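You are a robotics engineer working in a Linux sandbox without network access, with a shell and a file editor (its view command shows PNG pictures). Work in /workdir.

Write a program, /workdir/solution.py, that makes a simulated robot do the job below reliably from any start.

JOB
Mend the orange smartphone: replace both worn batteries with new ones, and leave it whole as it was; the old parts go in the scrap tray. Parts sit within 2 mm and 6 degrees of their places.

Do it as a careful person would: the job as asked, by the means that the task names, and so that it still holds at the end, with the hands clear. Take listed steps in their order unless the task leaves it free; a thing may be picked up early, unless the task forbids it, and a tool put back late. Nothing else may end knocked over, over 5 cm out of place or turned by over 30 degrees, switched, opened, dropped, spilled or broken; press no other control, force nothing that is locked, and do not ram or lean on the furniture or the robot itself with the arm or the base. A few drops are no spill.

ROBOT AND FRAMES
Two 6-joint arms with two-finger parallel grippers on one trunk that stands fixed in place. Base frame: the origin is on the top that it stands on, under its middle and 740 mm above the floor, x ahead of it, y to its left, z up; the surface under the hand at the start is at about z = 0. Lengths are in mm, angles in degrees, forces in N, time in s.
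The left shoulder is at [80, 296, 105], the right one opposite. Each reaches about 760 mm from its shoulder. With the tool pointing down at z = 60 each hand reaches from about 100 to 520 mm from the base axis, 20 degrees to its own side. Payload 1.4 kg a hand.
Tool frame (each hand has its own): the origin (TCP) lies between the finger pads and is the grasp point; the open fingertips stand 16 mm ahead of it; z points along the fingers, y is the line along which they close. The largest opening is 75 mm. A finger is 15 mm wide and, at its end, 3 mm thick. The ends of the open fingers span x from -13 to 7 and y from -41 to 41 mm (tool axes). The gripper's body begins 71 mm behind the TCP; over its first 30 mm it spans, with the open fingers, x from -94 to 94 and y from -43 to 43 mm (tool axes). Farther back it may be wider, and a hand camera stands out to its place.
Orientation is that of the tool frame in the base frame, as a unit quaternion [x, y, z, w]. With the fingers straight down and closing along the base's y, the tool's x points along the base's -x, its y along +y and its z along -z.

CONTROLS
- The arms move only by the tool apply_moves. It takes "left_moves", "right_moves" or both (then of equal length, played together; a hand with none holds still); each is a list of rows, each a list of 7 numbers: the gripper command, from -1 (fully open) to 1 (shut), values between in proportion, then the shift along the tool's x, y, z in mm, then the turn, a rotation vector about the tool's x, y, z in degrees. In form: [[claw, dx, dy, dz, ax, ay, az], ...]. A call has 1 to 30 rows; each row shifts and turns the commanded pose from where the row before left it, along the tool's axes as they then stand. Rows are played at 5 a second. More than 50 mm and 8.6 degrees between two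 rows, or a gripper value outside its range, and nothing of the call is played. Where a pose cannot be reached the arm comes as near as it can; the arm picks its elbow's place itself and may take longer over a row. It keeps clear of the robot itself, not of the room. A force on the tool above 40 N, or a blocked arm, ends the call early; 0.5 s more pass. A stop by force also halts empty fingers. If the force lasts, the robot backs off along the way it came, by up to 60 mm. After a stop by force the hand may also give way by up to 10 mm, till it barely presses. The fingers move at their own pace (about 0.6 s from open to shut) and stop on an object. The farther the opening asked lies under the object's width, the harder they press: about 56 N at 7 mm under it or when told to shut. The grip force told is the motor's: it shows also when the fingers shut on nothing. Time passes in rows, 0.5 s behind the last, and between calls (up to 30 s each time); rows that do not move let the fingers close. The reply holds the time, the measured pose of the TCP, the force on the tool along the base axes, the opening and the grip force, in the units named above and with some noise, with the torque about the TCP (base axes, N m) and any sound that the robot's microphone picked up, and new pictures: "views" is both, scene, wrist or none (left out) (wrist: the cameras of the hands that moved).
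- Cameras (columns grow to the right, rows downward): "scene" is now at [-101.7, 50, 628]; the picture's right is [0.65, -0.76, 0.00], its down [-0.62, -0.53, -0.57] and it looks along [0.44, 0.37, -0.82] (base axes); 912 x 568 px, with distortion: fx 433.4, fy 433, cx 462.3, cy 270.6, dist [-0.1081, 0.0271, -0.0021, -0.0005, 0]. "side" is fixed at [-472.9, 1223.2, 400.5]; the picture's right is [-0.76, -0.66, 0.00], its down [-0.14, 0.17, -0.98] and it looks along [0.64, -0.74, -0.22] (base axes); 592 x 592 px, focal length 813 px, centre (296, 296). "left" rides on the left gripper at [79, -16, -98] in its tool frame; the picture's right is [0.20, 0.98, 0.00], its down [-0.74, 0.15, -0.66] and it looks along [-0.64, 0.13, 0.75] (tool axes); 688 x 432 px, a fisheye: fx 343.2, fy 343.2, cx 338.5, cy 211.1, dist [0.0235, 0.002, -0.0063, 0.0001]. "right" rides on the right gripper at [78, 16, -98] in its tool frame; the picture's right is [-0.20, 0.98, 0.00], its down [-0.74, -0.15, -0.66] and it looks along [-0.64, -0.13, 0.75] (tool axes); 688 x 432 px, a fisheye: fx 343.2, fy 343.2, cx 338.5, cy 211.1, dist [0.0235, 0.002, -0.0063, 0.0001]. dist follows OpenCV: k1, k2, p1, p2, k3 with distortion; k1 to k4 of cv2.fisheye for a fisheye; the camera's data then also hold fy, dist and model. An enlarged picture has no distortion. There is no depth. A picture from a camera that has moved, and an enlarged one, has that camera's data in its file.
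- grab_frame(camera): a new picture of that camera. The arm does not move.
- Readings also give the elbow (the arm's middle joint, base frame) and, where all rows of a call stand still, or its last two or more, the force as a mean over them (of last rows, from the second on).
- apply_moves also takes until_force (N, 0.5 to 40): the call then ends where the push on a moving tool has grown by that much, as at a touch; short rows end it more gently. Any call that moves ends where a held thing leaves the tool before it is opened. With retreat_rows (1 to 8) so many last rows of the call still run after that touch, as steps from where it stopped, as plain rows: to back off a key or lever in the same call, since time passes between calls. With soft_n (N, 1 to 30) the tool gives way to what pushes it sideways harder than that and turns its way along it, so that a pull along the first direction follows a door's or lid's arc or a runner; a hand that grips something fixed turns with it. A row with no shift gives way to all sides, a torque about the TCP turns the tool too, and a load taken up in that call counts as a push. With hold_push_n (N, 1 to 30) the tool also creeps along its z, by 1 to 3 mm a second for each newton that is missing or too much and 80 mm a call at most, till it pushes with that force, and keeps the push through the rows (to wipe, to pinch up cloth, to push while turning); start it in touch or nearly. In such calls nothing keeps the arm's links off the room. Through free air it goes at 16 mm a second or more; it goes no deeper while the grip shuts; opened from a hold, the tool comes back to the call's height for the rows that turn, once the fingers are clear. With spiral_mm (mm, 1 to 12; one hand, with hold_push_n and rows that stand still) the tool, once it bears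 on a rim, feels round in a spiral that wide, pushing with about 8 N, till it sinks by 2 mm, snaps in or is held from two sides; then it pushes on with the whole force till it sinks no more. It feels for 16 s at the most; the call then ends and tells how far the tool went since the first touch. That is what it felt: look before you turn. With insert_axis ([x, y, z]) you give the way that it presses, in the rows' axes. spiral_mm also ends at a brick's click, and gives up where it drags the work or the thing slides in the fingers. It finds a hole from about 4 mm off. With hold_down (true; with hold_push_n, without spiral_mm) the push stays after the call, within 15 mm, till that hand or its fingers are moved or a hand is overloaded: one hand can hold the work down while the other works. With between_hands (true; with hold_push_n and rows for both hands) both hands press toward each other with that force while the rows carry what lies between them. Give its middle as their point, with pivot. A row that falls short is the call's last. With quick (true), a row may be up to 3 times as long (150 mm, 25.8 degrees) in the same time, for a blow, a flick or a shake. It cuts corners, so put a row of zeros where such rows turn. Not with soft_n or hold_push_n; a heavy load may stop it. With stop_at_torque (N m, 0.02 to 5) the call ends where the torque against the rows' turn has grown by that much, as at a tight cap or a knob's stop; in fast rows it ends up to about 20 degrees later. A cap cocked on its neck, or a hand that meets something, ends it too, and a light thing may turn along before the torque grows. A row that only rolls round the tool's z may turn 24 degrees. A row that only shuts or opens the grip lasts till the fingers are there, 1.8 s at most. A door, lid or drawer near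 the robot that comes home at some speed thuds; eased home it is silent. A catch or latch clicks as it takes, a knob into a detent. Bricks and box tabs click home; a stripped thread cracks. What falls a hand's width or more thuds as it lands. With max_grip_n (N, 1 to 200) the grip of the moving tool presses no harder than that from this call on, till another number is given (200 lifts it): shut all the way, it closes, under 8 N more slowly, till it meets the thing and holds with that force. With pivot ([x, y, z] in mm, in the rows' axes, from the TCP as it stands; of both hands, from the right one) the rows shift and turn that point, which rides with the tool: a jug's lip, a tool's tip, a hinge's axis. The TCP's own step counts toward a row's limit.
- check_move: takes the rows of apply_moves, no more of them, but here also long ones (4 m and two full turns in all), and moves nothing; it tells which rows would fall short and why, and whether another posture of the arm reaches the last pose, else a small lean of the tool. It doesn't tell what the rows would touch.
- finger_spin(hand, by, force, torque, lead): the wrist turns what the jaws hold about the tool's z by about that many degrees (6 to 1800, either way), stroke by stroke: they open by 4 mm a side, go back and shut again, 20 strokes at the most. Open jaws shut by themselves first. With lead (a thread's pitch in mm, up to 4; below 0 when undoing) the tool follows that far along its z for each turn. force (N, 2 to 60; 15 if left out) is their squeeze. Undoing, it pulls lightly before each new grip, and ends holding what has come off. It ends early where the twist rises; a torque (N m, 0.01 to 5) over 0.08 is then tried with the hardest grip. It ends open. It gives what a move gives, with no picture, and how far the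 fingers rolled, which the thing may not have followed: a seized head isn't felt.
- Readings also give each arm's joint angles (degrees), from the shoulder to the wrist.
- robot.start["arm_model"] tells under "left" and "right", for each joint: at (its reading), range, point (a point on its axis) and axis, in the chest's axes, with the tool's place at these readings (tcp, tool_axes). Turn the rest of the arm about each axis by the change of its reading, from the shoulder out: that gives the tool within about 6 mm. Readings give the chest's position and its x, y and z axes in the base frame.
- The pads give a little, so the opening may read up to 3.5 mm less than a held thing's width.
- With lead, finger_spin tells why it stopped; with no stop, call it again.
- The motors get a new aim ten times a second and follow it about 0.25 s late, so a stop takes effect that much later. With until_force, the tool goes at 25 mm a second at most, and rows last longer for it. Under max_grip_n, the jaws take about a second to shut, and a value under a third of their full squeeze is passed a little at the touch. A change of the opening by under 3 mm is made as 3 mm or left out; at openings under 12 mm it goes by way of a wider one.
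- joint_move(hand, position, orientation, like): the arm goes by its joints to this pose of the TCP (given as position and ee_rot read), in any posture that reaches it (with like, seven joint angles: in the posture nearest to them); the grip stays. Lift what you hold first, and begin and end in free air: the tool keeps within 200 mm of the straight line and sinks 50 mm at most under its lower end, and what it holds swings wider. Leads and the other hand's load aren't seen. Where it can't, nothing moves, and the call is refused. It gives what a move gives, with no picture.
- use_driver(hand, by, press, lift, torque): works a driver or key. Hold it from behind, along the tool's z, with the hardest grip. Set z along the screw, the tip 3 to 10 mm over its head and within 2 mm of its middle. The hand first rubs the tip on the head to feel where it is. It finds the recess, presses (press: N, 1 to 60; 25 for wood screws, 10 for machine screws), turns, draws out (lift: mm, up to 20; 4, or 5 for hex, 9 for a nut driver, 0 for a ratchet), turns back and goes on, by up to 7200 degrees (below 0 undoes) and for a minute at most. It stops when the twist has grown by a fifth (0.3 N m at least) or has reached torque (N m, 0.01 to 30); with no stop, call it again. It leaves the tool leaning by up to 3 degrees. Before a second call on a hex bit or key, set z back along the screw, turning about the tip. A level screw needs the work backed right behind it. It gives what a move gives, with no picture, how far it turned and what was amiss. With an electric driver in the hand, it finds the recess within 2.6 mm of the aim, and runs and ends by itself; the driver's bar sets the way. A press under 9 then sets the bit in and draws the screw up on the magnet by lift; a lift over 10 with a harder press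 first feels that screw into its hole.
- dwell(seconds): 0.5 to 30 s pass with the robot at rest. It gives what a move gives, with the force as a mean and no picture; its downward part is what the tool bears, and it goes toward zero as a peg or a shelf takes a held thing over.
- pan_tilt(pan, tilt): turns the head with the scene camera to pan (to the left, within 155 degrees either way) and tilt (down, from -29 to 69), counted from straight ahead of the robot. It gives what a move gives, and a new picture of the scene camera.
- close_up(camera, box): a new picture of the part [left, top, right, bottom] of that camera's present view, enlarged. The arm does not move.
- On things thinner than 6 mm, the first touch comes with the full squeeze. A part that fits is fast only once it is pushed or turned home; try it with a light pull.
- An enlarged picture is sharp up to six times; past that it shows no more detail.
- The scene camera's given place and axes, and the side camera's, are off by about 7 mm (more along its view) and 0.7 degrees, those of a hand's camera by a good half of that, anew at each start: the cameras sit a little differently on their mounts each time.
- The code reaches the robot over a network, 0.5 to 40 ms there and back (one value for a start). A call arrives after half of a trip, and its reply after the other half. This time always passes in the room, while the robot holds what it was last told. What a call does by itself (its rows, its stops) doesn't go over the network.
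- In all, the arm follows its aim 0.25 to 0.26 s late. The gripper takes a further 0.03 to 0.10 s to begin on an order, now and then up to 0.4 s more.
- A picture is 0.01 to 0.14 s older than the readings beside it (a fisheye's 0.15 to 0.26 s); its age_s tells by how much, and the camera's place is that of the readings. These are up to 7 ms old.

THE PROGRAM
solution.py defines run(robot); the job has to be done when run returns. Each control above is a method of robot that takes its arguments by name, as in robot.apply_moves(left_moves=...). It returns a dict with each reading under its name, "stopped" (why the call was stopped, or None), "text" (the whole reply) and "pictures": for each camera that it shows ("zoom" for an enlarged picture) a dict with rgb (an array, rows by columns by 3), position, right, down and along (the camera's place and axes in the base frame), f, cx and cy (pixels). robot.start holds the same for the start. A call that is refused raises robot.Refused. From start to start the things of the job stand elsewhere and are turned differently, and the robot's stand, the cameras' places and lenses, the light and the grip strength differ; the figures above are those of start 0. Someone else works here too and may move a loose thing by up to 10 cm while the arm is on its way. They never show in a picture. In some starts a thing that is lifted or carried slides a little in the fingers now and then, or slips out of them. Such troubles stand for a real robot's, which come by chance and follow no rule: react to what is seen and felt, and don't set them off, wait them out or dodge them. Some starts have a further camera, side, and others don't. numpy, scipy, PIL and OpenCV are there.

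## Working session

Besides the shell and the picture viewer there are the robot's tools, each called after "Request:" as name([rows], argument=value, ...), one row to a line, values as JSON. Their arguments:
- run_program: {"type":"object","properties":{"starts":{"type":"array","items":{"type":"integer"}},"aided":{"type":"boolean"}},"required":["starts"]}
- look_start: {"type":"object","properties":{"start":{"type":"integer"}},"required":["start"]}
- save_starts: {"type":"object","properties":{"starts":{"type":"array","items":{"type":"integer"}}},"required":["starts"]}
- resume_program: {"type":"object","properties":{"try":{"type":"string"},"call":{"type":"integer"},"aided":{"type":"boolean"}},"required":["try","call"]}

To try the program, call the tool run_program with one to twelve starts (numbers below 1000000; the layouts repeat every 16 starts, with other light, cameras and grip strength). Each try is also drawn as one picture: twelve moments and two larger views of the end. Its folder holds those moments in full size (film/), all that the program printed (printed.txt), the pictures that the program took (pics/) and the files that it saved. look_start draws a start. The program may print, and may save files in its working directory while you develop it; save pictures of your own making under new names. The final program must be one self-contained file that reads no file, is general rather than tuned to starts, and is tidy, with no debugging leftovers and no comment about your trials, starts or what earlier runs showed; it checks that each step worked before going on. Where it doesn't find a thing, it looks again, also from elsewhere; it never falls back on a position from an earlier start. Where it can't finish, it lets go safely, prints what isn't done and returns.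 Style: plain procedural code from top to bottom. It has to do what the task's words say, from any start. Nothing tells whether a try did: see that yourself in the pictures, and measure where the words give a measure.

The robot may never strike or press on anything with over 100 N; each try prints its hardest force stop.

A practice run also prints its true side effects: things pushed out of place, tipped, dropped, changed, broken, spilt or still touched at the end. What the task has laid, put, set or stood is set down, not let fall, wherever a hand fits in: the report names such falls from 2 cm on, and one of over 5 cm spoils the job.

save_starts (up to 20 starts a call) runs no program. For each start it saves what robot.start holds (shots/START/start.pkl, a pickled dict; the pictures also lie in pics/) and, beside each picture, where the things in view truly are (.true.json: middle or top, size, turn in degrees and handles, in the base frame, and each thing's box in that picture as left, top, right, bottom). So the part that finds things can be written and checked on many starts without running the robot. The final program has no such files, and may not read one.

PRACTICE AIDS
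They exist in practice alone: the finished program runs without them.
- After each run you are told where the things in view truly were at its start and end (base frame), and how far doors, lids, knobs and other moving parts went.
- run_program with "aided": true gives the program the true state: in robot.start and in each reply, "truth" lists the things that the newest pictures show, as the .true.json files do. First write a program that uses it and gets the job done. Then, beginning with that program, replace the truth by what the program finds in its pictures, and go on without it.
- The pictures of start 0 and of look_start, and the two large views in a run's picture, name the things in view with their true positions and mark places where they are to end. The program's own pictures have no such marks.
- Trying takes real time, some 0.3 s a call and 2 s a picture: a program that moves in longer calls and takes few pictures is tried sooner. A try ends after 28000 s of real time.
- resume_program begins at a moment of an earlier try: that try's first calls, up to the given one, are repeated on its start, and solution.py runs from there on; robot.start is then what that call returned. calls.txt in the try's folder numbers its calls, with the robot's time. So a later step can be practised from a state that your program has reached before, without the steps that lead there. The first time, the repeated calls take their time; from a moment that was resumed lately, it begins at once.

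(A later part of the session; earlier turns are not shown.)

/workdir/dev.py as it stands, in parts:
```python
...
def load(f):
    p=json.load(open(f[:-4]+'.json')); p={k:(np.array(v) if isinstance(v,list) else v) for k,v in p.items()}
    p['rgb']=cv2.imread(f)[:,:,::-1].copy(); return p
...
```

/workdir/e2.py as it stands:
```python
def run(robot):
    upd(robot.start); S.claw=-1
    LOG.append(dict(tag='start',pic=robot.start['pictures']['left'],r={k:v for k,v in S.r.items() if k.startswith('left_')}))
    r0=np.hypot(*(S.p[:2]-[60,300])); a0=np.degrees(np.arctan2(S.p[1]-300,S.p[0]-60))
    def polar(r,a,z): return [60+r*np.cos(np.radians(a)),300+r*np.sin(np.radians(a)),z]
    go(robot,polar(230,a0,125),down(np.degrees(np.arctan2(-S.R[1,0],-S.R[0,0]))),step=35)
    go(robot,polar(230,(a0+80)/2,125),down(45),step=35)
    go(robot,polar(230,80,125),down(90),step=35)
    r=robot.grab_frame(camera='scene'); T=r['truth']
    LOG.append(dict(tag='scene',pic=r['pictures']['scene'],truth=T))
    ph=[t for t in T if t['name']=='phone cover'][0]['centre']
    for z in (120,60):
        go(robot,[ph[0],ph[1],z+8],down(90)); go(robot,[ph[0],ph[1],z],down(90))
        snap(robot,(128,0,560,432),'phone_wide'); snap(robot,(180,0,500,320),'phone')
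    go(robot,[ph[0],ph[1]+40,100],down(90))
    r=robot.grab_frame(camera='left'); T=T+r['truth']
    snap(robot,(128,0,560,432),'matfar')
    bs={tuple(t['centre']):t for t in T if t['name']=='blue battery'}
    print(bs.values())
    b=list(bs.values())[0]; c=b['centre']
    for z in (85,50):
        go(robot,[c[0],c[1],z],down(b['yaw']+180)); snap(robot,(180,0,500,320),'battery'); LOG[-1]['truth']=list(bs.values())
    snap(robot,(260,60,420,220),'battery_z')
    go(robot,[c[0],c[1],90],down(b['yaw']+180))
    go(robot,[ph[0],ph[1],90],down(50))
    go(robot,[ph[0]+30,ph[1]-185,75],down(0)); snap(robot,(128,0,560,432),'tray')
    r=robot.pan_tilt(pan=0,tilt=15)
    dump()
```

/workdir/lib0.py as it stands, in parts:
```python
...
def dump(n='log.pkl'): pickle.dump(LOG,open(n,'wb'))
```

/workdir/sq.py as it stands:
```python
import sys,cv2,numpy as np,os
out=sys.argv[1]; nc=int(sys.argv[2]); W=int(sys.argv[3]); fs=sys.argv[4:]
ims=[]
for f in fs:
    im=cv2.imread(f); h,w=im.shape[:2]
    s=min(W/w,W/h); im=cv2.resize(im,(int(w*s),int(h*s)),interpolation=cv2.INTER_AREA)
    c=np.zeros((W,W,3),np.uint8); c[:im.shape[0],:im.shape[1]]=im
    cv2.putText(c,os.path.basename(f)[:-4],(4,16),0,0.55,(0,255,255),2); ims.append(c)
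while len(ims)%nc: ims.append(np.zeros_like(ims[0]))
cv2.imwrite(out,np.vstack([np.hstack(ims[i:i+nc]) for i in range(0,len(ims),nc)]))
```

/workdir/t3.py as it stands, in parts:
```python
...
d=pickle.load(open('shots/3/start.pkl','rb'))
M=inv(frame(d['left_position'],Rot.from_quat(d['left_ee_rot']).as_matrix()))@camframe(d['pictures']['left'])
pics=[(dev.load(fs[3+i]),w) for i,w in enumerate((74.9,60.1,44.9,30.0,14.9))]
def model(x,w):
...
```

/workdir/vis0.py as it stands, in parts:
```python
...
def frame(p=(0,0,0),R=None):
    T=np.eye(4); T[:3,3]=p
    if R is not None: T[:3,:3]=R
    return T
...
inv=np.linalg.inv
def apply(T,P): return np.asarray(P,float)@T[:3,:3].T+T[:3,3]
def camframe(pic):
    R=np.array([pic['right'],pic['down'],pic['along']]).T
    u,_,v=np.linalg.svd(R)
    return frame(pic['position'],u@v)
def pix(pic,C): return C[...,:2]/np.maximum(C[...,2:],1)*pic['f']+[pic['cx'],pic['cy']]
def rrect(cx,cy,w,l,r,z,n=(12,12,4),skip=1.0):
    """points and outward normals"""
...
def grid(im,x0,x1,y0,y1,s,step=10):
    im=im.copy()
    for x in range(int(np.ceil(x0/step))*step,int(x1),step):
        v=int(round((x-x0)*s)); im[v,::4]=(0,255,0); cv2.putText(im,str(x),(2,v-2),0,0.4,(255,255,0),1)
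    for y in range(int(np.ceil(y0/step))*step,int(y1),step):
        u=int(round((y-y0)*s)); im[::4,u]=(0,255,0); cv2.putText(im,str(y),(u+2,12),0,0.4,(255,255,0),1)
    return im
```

```bash
cd /workdir && python3 - <<'E'
import pickle,numpy as np,cv2,glob
np.set_printoptions(precision=2,suppress=True,linewidth=200)
for s in (0,8):
    d=pickle.load(open(f'shots/{s}/start.pkl','rb'))
    print(d['arm_model']['left']); print({k:v for k,v in d.items() if 'chest' in k or 'head' in k})
for s in (1,8):
  L=pickle.load(open(f'runs/009_start{s}/log.pkl','rb'))
  for e in L:
    if 'r' in e: print(s,e['tag'],e['r']['left_position'],e['r']['left_joint angles'])
L=pickle.load(open(f'runs/009_start5/log.pkl','rb'))
ims=[cv2.resize(e['pic']['rgb'],(560,560)) for e in L[2:]]
cv2.imwrite('tmp/a.png',np.vstack([np.hstack(ims[i:i+3]) for i in (0,3,6)])[:,:,::-1])
E
f=$(ls runs/009_start5/pics/*scene.png | tail -1); cp $f tmp/b.png
```

```text
{'at': [11.92, 25.04, 0.0, 74.21, 81.51, 89.68, 11.9], 'range': [[-148.0, 173.0], [-88.0, 118.0], [0.0, 0.0], [2.0, 175.0], [-88.0, 88.0], [2.0, 178.0], [-118.0, 118.0]], 'point': [[60.0, 300.0, -40.9], [79.6, 295.8, 0.0], [79.6, 295.8, 0.0], [188.9, 272.8, 239.2], [434.9, 220.9, 259.1], [472.6, 212.9, 184.6], [433.5, 221.0, 149.8]], 'axis': [[0.0, 0.0, -1.0], [0.2065, 0.9785, 0.0], [0.0, 0.0, 0.0], [0.2065, 0.9785, 0.0], [0.2065, 0.9785, 0.0], [0.9784, -0.2065, -0.0131], [0.0139, 0.0027, 0.9999]], 'slides': [False, False, False, False, False, False, False], 'tcp': [387.7, 220.6, 19.4], 'tool_axes': [[-0.9999, 0.0003, 0.0139], [0.0002, 1.0, -0.0027], [-0.0139, -0.0027, -0.9999]]}
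{'chest position': [0.0, 0.0, 104.9], 'chest axes': [[1.0, 0.0, 0.0], [0.0, 1.0, 0.0], [0.0, 0.0, 1.0]], 'head pan, tilt': [40.5, 55.0]}
{'at': [0.39, 25.21, 0.0, 78.44, 76.98, 89.65, 0.4], 'range': [[-148.0, 173.0], [-88.0, 118.0], [0.0, 0.0], [2.0, 175.0], [-88.0, 88.0], [2.0, 178.0], [-118.0, 118.0]], 'point': [[60.0, 300.0, -40.9], [80.0, 299.8, 0.0], [80.0, 299.8, 0.0], [192.4, 299.1, 238.9], [444.7, 297.3, 239.4], [483.3, 297.1, 164.9], [443.5, 297.2, 130.1]], 'axis': [[0.0, 0.0, -1.0], [0.0068, 1.0, 0.0], [0.0, 0.0, 0.0], [0.0068, 1.0, 0.0], [0.0068, 1.0, 0.0], [0.9999, -0.0068, -0.0111], [0.0111, 0.006, 0.9999]], 'slides': [False, False, False, False, False, False, False], 'tcp': [398.0, 296.4, -0.4], 'tool_axes': [[-0.9999, -0.0001, 0.0111], [-0.0001, 1.0, -0.006], [-0.0111, -0.006, -0.9999]]}
{'chest position': [-0.1, 0.2, 105.1], 'chest axes': [[1.0, 0.0, 0.0], [0.0, 1.0, 0.0], [0.0, 0.0, 1.0]], 'head pan, tilt': [15.7, 45.5]}
1 start [188.5, 627.8, 120.0] [-62.0, 21.3, 0.0, 80.4, 77.8, 90.6, -61.9]
1 phone_wide [370.0, 399.6, 121.7] [-24.8, 15.1, 0.0, 88.2, 76.6, 90.0, 65.1]
1 phone [370.0, 399.6, 121.7] [-24.8, 15.1, 0.0, 88.2, 76.6, 90.0, 65.1]
1 phone_wide [368.4, 398.2, 59.0] [-24.7, 16.6, 0.0, 100.6, 63.0, 90.1, 65.3]
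1 phone [368.4, 398.2, 59.0] [-24.7, 16.6, 0.0, 100.6, 63.0, 90.1, 65.3]
1 matfar [369.6, 434.9, 97.6] [-29.9, 18.9, 0.0, 88.7, 72.3, 90.2, 60.0]
1 battery [429.9, 556.2, 89.8] [-39.5, 48.7, 0.0, 43.4, 86.5, 90.1, 58.6]
1 battery [429.7, 561.0, 52.2] [-40.0, 51.5, 0.0, 47.2, 82.3, 90.0, 58.8]
1 battery_z [429.7, 561.0, 52.2] [-40.0, 51.5, 0.0, 47.2, 82.3, 90.0, 58.8]
1 tray [398.4, 212.9, 76.5] [12.8, 27.1, 0.0, 81.9, 70.9, 89.9, 12.9]
8 start [398.0, 296.5, 104.5] [0.4, 25.2, 0.0, 78.4, 77.0, 89.7, 0.4]
8 phone_wide [369.5, 349.1, 122.9] [-16.5, 11.1, 0.0, 92.8, 76.0, 90.4, 73.5]
8 phone [369.5, 349.1, 122.9] [-16.5, 11.1, 0.0, 92.8, 76.0, 90.4, 73.5]
8 phone_wide [368.4, 348.2, 58.3] [-16.7, 12.8, 0.0, 105.6, 61.8, 90.1, 73.4]
8 phone [368.4, 348.2, 58.3] [-16.7, 12.8, 0.0, 105.6, 61.8, 90.1, 73.4]
8 matfar [367.8, 387.3, 98.2] [-23.0, 14.0, 0.0, 95.0, 71.1, 90.2, 67.0]
8 battery [437.5, 574.0, 79.8] [-38.4, 49.9, 0.0, 42.9, 78.7, 89.7, 26.2]
8 battery [405.5, 555.1, 46.5] [-38.8, 50.0, 0.0, 51.2, 80.0, 90.1, 24.0]
8 battery_z [405.5, 555.1, 46.5] [-38.8, 50.0, 0.0, 51.2, 80.0, 90.1, 24.0]
8 tray [396.7, 163.0, 77.4] [19.7, 29.9, 0.0, 77.5, 72.4, 89.9, 20.3]
```

View /workdir/tmp/a.png

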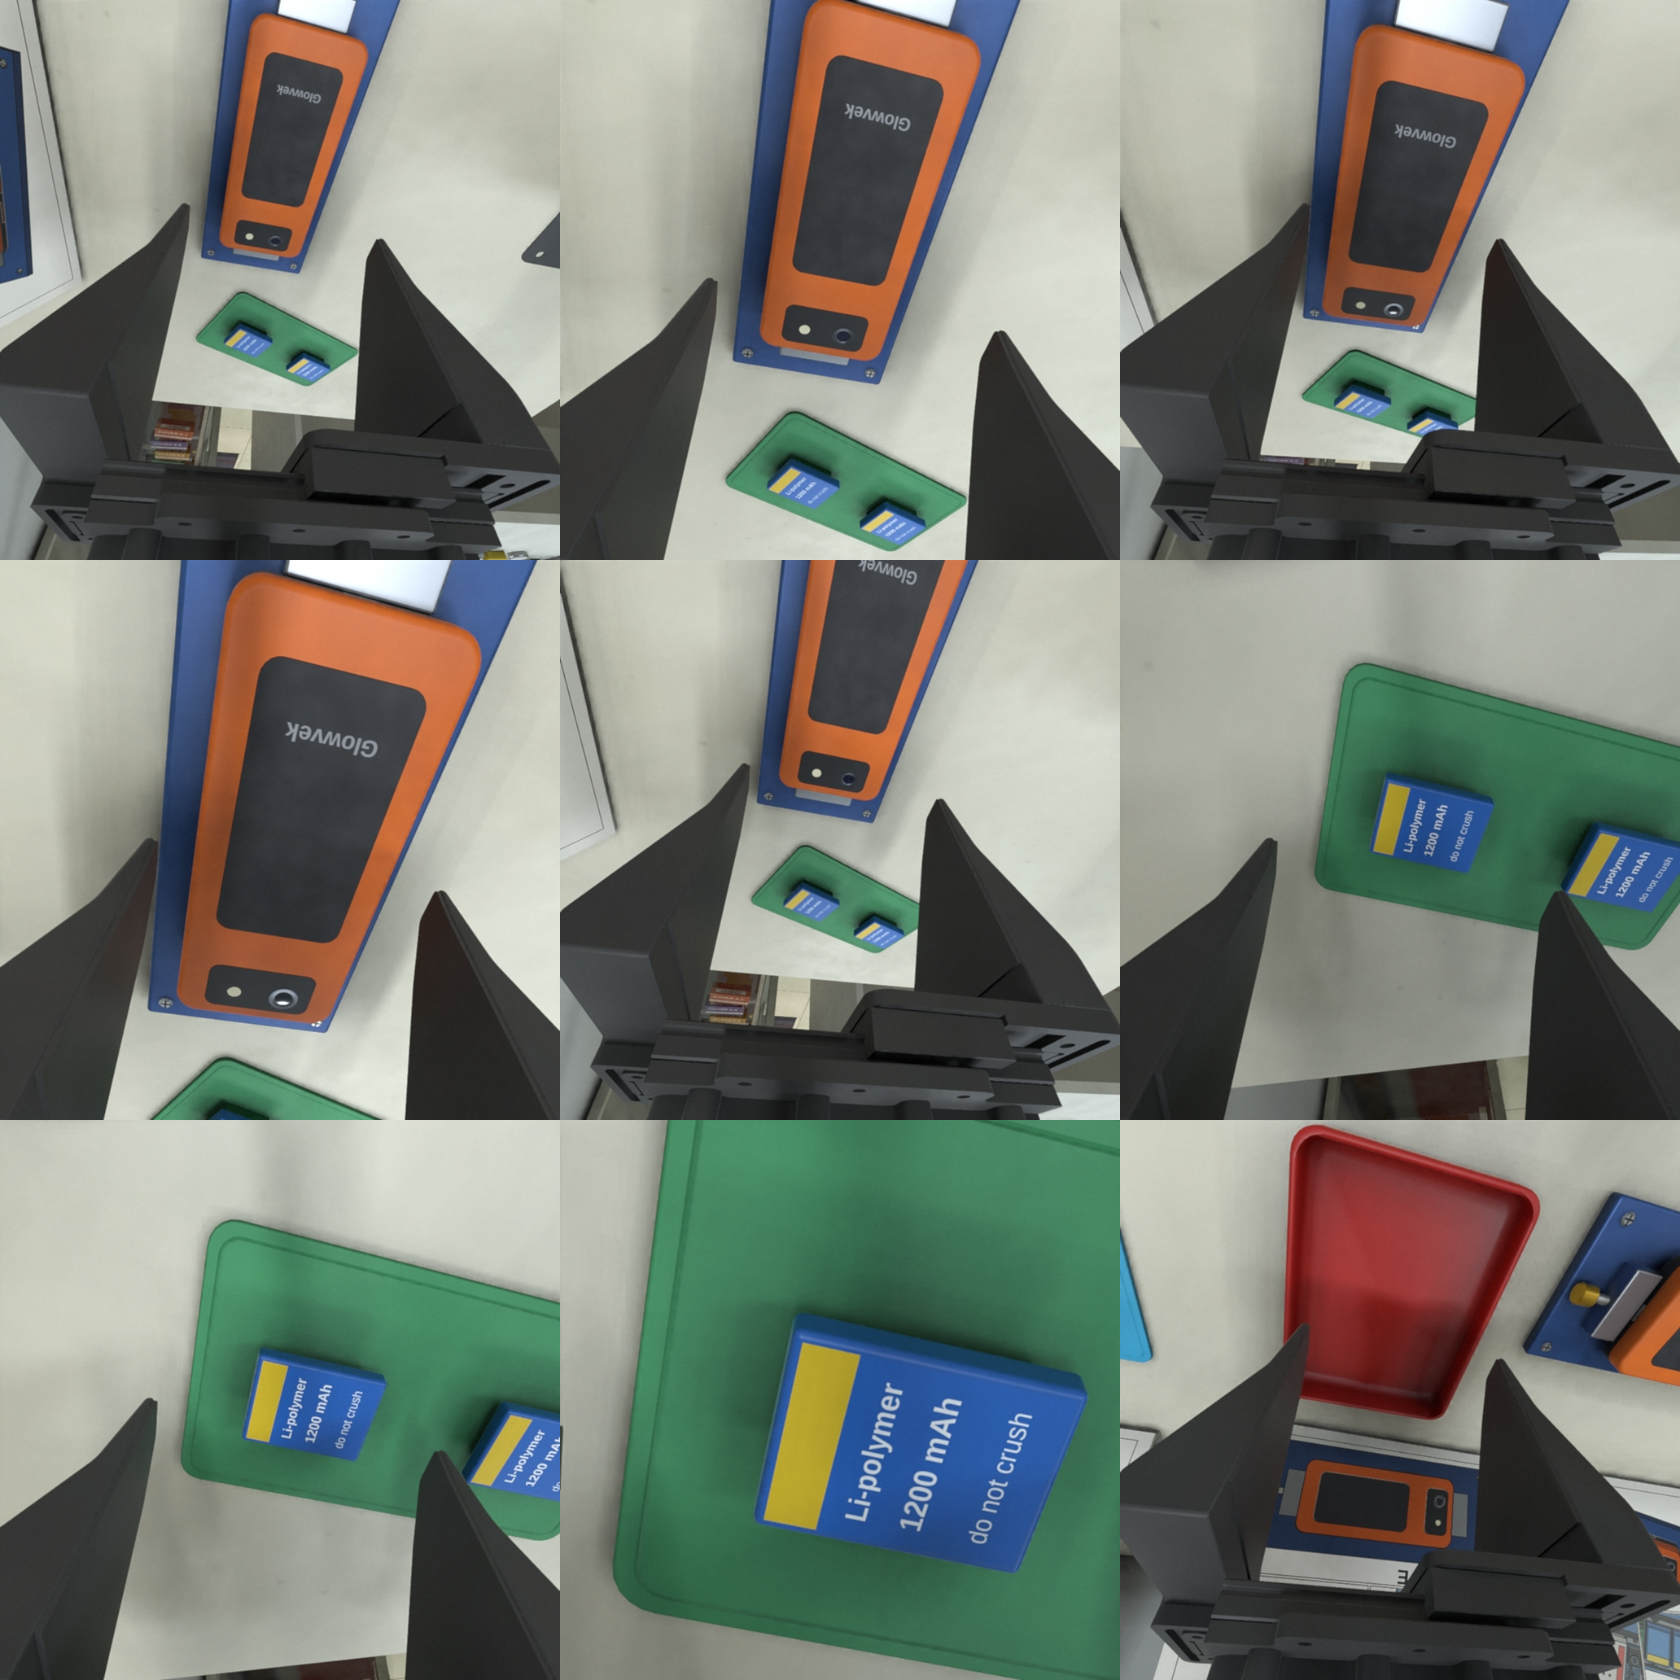

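View /workdir/tmp/b.png

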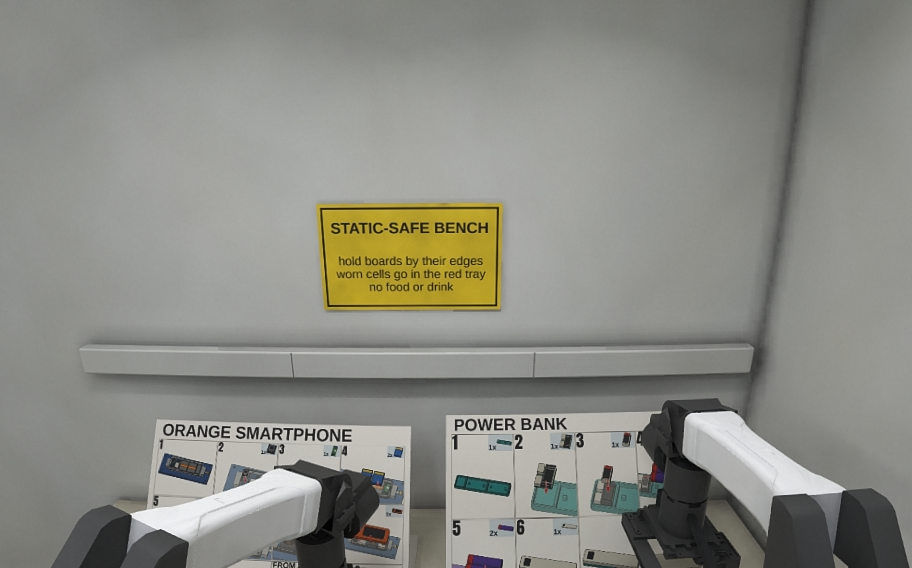

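```bash
cd /workdir && cat > t6.py <<'E'
from bundle import *
import pickle
ims=[]
for s in (0,1,2,4,5,6,7,8,9,10,11,12):
    L=pickle.load(open(f'runs/009_start{s}/log.pkl','rb'))
    ims.append(cv2.resize(L[4]['pic']['rgb'],(400,400),interpolation=cv2.INTER_AREA))
    e=L[4]; ph=[t for t in L[1]['truth'] if t['name']=='phone cover'][0]['centre']
    P,N=rrect(0,0,84,200,0,5)
    uv=pix(e['pic'],apply(inv(camframe(e['pic']))@frame([ph[0],ph[1],0]),P))*400/688
    for u in uv: cv2.circle(ims[-1],tuple(u.astype(int)),1,(0,255,0),-1)
    cv2.putText(ims[-1],str(s),(5,20),0,0.7,(255,0,0),2)
cv2.imwrite('tmp/a.png',np.vstack([np.hstack(ims[i:i+4]) for i in (0,4,8)])[:,:,::-1])
E
python3 t6.py; ls runs/009_start8/film; python3 sq.py tmp/b.png 2 800 runs/009_start8/film/*0[789]*.png runs/009_start8/film/*10*.png 2>&1 | tail -1
```

```text
00_0s.png
01_6s.png
02_6s.png
03_6s.png
04_11s.png
05_11s.png
06_16s.png
07_16s.png
08_22s.png
09_23s.png
10_23s.png
11_23s.png
```

View /workdir/tmp/a.png

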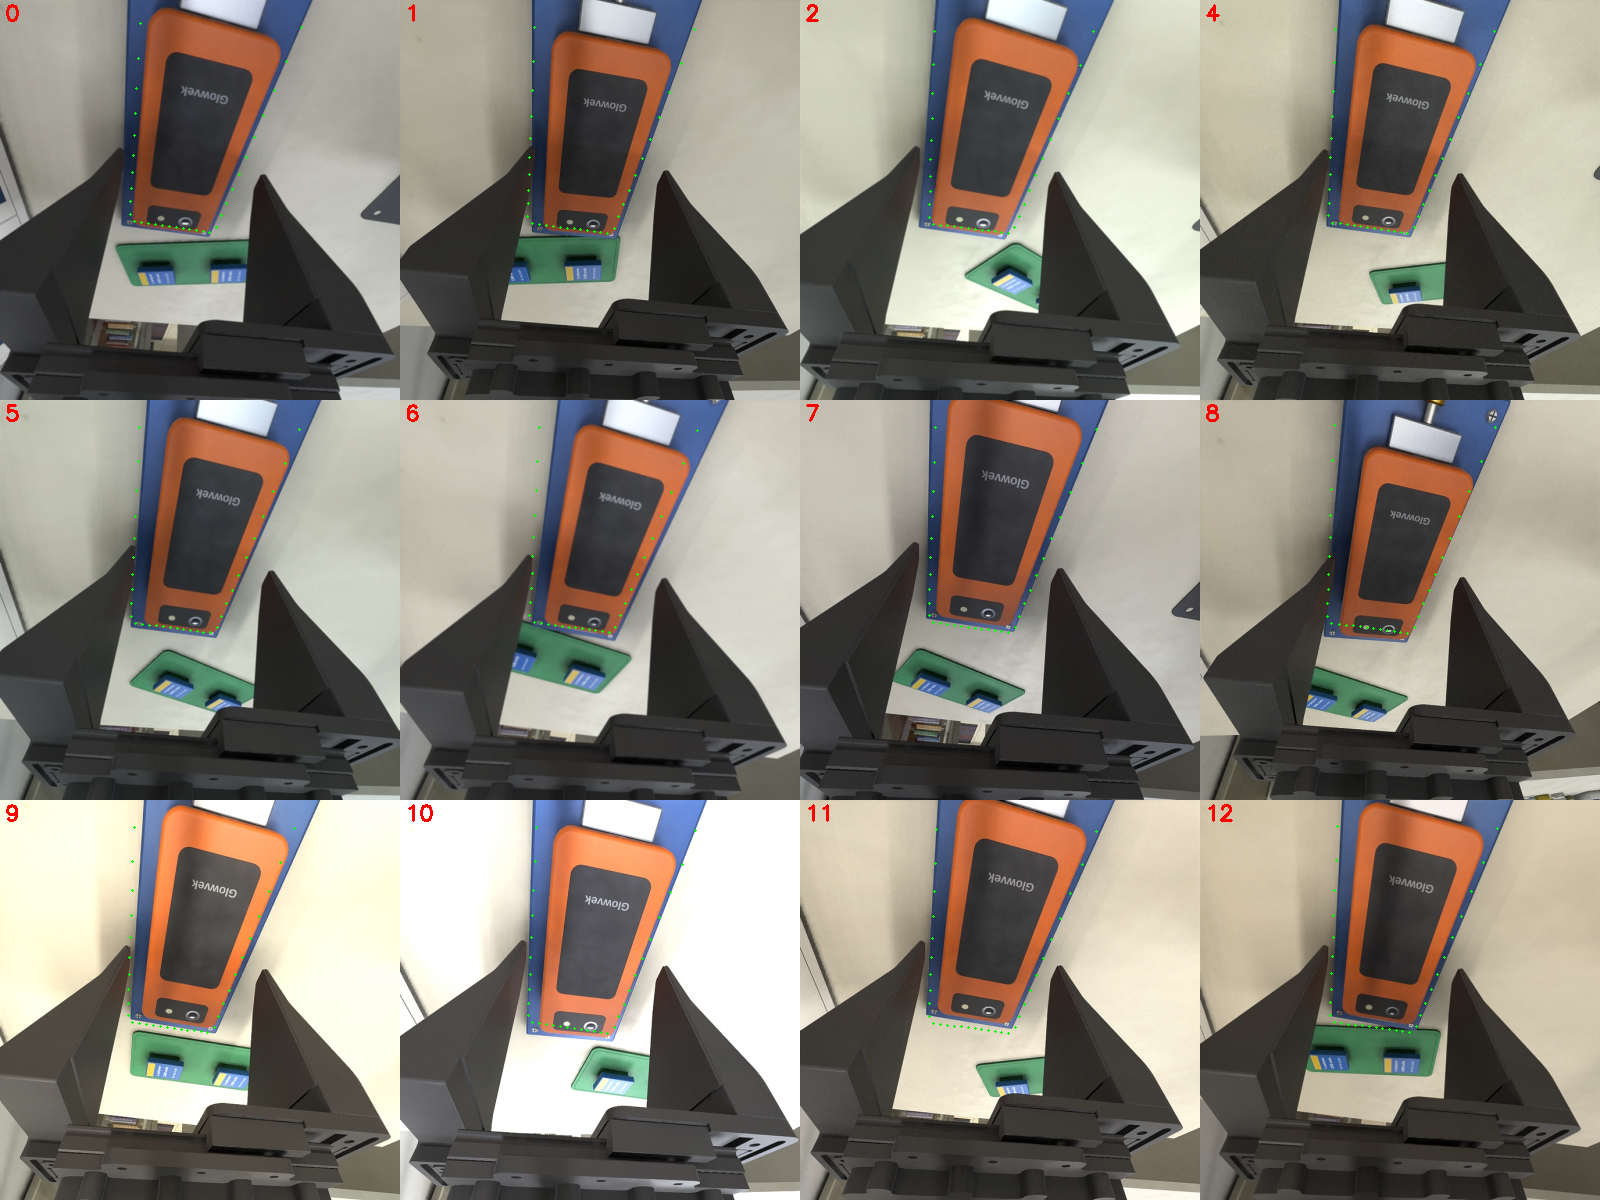

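View /workdir/runs/009_start8/film.png

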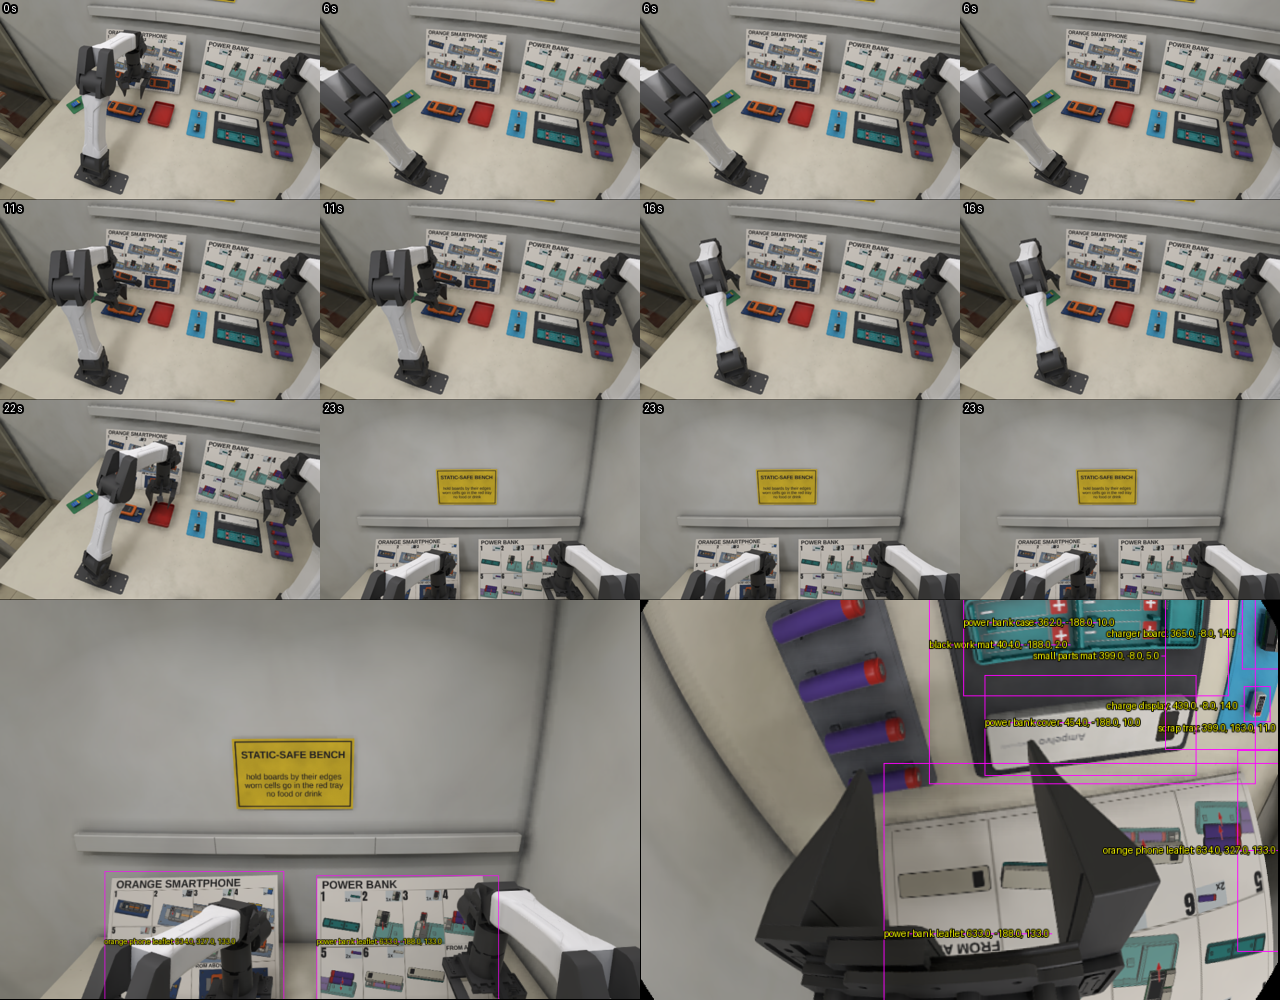

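```bash
cd /workdir && cat > v1.py <<'E'
import numpy as np, cv2
from numpy.linalg import inv, norm
from scipy.spatial.transform import Rotation
np.set_printoptions(precision=2,suppress=True,linewidth=200)
LIGHT, BLUE, WARM, GREEN = np.eye(4)
def pose(place=(0, 0, 0), turn=(0, 0, 0)):
    T = np.eye(4)
    T[:3, :3] = Rotation.from_rotvec(turn, degrees=True).as_matrix()
    T[:3, 3] = place
    return T
def turn_of(T): return Rotation.from_matrix(T[:3, :3]).as_rotvec(degrees=True)
def six(T): return np.r_[T[:3,3],turn_of(T)]
def apply(T, points): return np.asarray(points, float) @ T[:3, :3].T + T[:3, 3]
def camera_pose(pic):
    u, _, v = np.linalg.svd(np.array([pic['right'], pic['down'], pic['along']]).T)
    T = pose(pic['position']); T[:3, :3] = u @ v
    return T
def readpose(r):
    return pose(r['left_position'],Rotation.from_quat(r['left_ee_rot']).as_rotvec(degrees=True))
def pixels(pic, points):
    xy = points[..., :2] / np.maximum(points[..., 2:], 1)
    return xy * pic['f'] + [pic['cx'], pic['cy']]
def tones(rgb):
    r, g, b = np.moveaxis(np.log(np.asarray(rgb, np.float32) + 8), -1, 0)
    return np.stack([(r + g + b) / 3, np.maximum(b - r, 0), np.maximum(r - b, 0), g - (r + b) / 2], -1)
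def outline(x, y, width, length, radius, spacing=2.0):
    """Points and outward normals round a rectangle with rounded corners."""
    points, normals = [], []
    for quarter in range(4):
        a = quarter * np.pi / 2
        out, along = np.array([np.cos(a), np.sin(a)]), np.array([-np.sin(a), np.cos(a)])
        half_out, half_along = abs(out) @ [width / 2, length / 2], abs(along) @ [width / 2, length / 2]
        straight = half_along - max(radius, 1)
        count = int(round(2 * straight / spacing))
        for i in range(count):
            points.append(out * half_out + along * straight * ((2 * i + 1) / count - 1))
            normals.append(out)
        count = max(int(round(radius * np.pi / 2 / spacing)), 2) if radius >= 1 else 0
        for i in range(count):
            b = (i + 0.5) / count * np.pi / 2
            normals.append(out * np.cos(b) + along * np.sin(b))
            points.append(out * (half_out - radius) + along * (half_along - radius) + radius * normals[-1])
    return np.c_[np.array(points) + [x, y], np.zeros(len(points))], np.c_[normals, np.zeros(len(points))]
def silhouette(points, normals, low, high, radius, eye):
    points = points - radius * normals
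    points[:, 2] = np.where(np.sum((eye - points) * normals, 1) > radius, low + radius, high - radius)
    out = np.cross(np.cross([0, 0, 1], normals), eye - points)
    out *= np.sign(np.sum(out * normals, 1))[:, None] / norm(out, axis=1)[:, None]
    return points + radius * out, normals
def edge_set(points, normals, step, along=None):
    along = np.cross([0, 0, 1], normals) if along is None else along
    return np.stack([points, normals, along], 1), np.tile(step/ (step@step), (len(points), 1))
def join(sets): return tuple(np.concatenate(a) for a in zip(*sets))
def find_edges(pic, T, edges, reach):
    """reach in px"""
    geometry, steps = edges
    if 'soft' not in pic: pic['soft'] = cv2.GaussianBlur(pic['rgb'].astype(np.float32), (0, 0), 0.7)
    points, normals, along = geometry.transpose(1, 0, 2)
    at = pixels(pic, apply(T, points))
    t = pixels(pic, apply(T, points + 0.1 * along)) - at
    t /= norm(t, axis=1)[:, None]
    n = t[:, ::-1] * [1, -1]
    n *= np.sign(np.sum(n * (pixels(pic, apply(T, points + 0.1 * normals)) - at), 1))[:, None]
    k = np.arange(-reach - 4, reach + 5)
    profile = 0
    for s in (-1.5, 0, 1.5):
        q = (at[:, None] + k[:, None] * n[:, None] + s * t[:, None]).astype(np.float32)
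        profile = profile + cv2.remap(pic['soft'], q[..., 0], q[..., 1], cv2.INTER_LINEAR, borderMode=cv2.BORDER_REPLICATE) / 3
    level = np.sum(tones(profile) * steps[:, None], 2)
    drop = (level[:, 1:-7] + level[:, 2:-6] + level[:,3:-5] - level[:,5:-3] - level[:, 6:-2] - level[:, 7:-1]) / 3
    best = np.argmax(drop * (1 - 0.4 * (k[4:-4] / reach) ** 2), 1)
    i = np.arange(len(points))
    window = profile[i[:, None], best[:, None] + np.arange(9)]
    inside, outside = window[:, :2].mean(1), window[:, -2:].mean(1)
    d = inside - outside
    share = np.sum((window[:, 1:-1] - outside[:, None]) * d[:, None], 2) / np.maximum(np.sum(d * d, 1), 1)[:, None]
    found = at + (k[best + 4] - 3.5 + np.clip(share, 0, 1).sum(1))[:, None] * n
    good = (drop[i, best] > 0.35) & (found.min(1) > 4) & (found < np.array(pic['rgb'].shape[1::-1]) - 5).all(1)
    return found, n, good
def fit(pic, before, after, model, spread, reaches):
    """before @ shift @ after is camera-from-model."""
    x, spread = np.zeros(6), np.array(spread, float)
    for reach in reaches:
        T = before @ pose(x[:3], x[3:]) @ after
        edges = model(inv(T)[:3, 3])
        found, n, good = find_edges(pic, T, edges, reach)
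        points = edges[0][good, 0]
        def misses(x):
            return np.sum((pixels(pic, apply(before @ pose(x[:3], x[3:]) @ after, points)) - found[good]) * n[good], 1)
        for i in range(8):
            miss = misses(x)
            J = np.array([(misses(x + 1e-3 * e) - miss) / 1e-3 for e in np.eye(6)]).T
            weight = 1 / (1 + (miss / max(reach * 0.65 ** i, 1)) ** 2) ** 2
            H = J.T @ (J * weight[:, None]) + np.diag(spread ** -2)
            x = x - np.linalg.solve(H, J.T @ (weight * miss) + x / spread ** 2)
    fit.dbg=(found,good,misses(x))
    return pose(x[:3], x[3:]), np.sum(np.abs(misses(x)) < 1.2) / len(good), np.sqrt(np.diag(inv(H)))
def ortho(pic,T,z,x0,x1,y0,y1,s=8):
    Y,X=np.meshgrid(np.arange(y0,y1,1/s),np.arange(x0,x1,1/s))
    uv=pixels(pic,apply(T,np.dstack([X,Y,np.full_like(X,z)]))).astype(np.float32)
    return cv2.remap(pic['rgb'],uv[...,0],uv[...,1],cv2.INTER_CUBIC)
def plate_model(eye):
    return edge_set(*silhouette(*outline(0,0,83.86,199.64,0,3),0,9.84,2.64,eye),0.7*BLUE)
def draw(pic):
    im=pic['rgb'].copy(); f,g,m=fit.dbg
    for u,r in zip(f[g],m): cv2.circle(im,tuple(np.round(u).astype(int)),2,(0,255,0) if abs(r)<1.2 else (255,0,0),-1)
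    return im
E
cat > t7.py <<'E'
from v1 import *
from vis0 import grid
import pickle
out=[];ims=[]
for s in (0,1,2,4,5,6,7,8,9,10,11,12):
    L=pickle.load(open(f'runs/009_start{s}/log.pkl','rb'))
    ph=[t for t in L[1]['truth'] if t['name']=='phone cover'][0]['centre']
    for i in (2,3,4,5):
        e=L[i]; p=e['pic']; read=readpose(e['r']); A=inv(camera_pose(p))@read; B=inv(read)@pose([ph[0],ph[1],0])
        if i>2: B=last@B
        X,sc,sd=fit(p,A,B,plate_model,(10,10,10,3,3,3),(50,25,10,4) if i==2 else (20,10,4))
        last=X@last if i>2 else X
        e['T']=A@X@B; e['s']=s; out.append(e)
        if i in(3,5): print(s,i,six(inv(last)),round(sc,2),sd)
        p.pop('soft')
    ims.append(cv2.resize(draw(p),(400,400),interpolation=cv2.INTER_AREA))
pickle.dump(out,open('tmp/C.pkl','wb'))
cv2.imwrite('tmp/a.png',np.vstack([np.hstack(ims[i:i+4]) for i in (0,4,8)])[:,:,::-1])
e=out[19]
cv2.imwrite('tmp/b.png',grid(ortho(e['pic'],e['T'],34,-32,32,-70,70,12),-32,32,-70,70,12)[:,:,::-1])
E
python3 t7.py
```

```text
0 3 [-4.15  2.99  9.01 -0.72 -0.71 -1.18] 0.72 [0.71 0.64 0.18 0.32 0.21 0.05]
0 5 [-2.42  4.44  8.84 -1.07 -0.89 -0.6 ] 0.72 [0.37 0.21 0.1  0.22 0.11 0.03]
1 3 [ 1.73 -2.23  0.13 -1.15  1.53  2.19] 0.75 [0.76 0.72 0.2  0.34 0.21 0.05]
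1 5 [ 1.86 -2.73  0.32 -1.6   1.28  2.26] 0.69 [0.44 0.3  0.13 0.29 0.11 0.03]
2 3 [-3.98  2.99  5.32 -0.98  0.94 -3.03] 0.74 [0.72 0.69 0.2  0.34 0.21 0.05]
2 5 [-3.02  2.46  4.68 -0.95  1.13 -3.06] 0.76 [0.37 0.23 0.1  0.22 0.11 0.03]
4 3 [-1.18 -1.14  1.75 -0.79  0.7  -1.1 ] 0.75 [0.75 0.72 0.21 0.34 0.21 0.05]
4 5 [-0.28 -1.14  1.13 -0.89  0.79 -0.89] 0.77 [0.4  0.25 0.12 0.23 0.11 0.04]
5 3 [-3.29 -3.56  3.08 -0.76  0.98 -0.97] 0.75 [0.75 0.71 0.24 0.34 0.21 0.05]
5 5 [-2.99 -3.41  3.35 -0.79  1.03 -0.83] 0.75 [0.4  0.23 0.14 0.23 0.11 0.04]
6 3 [-1.14 -4.13 -0.77  2.19  1.89 -2.06] 0.74 [0.75 0.96 0.3  0.45 0.21 0.06]
6 5 [-0.89 -3.88  0.71  1.84  1.93 -2.04] 0.77 [0.4  0.28 0.15 0.26 0.11 0.04]
7 3 [-10.75   4.24   4.41   1.68   0.07  -0.04] 0.72 [0.73 0.69 0.19 0.34 0.22 0.05]
7 5 [-10.73   3.9    4.36   1.69   0.07   0.01] 0.73 [0.36 0.23 0.1  0.22 0.11 0.04]
8 3 [10.15 -7.14 -0.03 -5.03  1.83 -1.91] 0.78 [0.76 0.72 0.24 0.34 0.2  0.04]
8 5 [ 8.97 -6.89 -0.08 -5.21  1.9  -2.1 ] 0.41 [0.94 0.25 0.24 0.23 0.21 0.05]
9 3 [-6.72 -1.77  1.29  2.05 -0.26 -0.91] 0.72 [0.76 0.71 0.23 0.34 0.22 0.05]
9 5 [-6.08 -1.17  1.11  2.05 -0.32 -0.87] 0.74 [0.39 0.24 0.12 0.23 0.12 0.04]
10 3 [-2.62 -1.83  4.35 -2.4   2.04  0.19] 0.75 [0.73 0.69 0.19 0.34 0.21 0.05]
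10 5 [-0.73 -1.53  4.49 -2.51  2.04  0.74] 0.76 [0.39 0.22 0.11 0.23 0.11 0.04]
11 3 [-9.41  1.85  0.75  0.91 -1.28 -1.41] 0.7 [0.79 0.73 0.21 0.34 0.23 0.05]
11 5 [-8.37  2.23  0.59  0.87 -1.3  -1.23] 0.73 [0.39 0.25 0.12 0.23 0.12 0.04]
12 3 [-6.33  1.94 -2.16  2.63 -0.27 -0.11] 0.72 [0.79 0.86 0.22 0.4  0.23 0.05]
12 5 [-6.33  1.57 -1.83  2.63 -0.22 -0.13] 0.74 [0.4  0.28 0.11 0.25 0.12 0.04]
```

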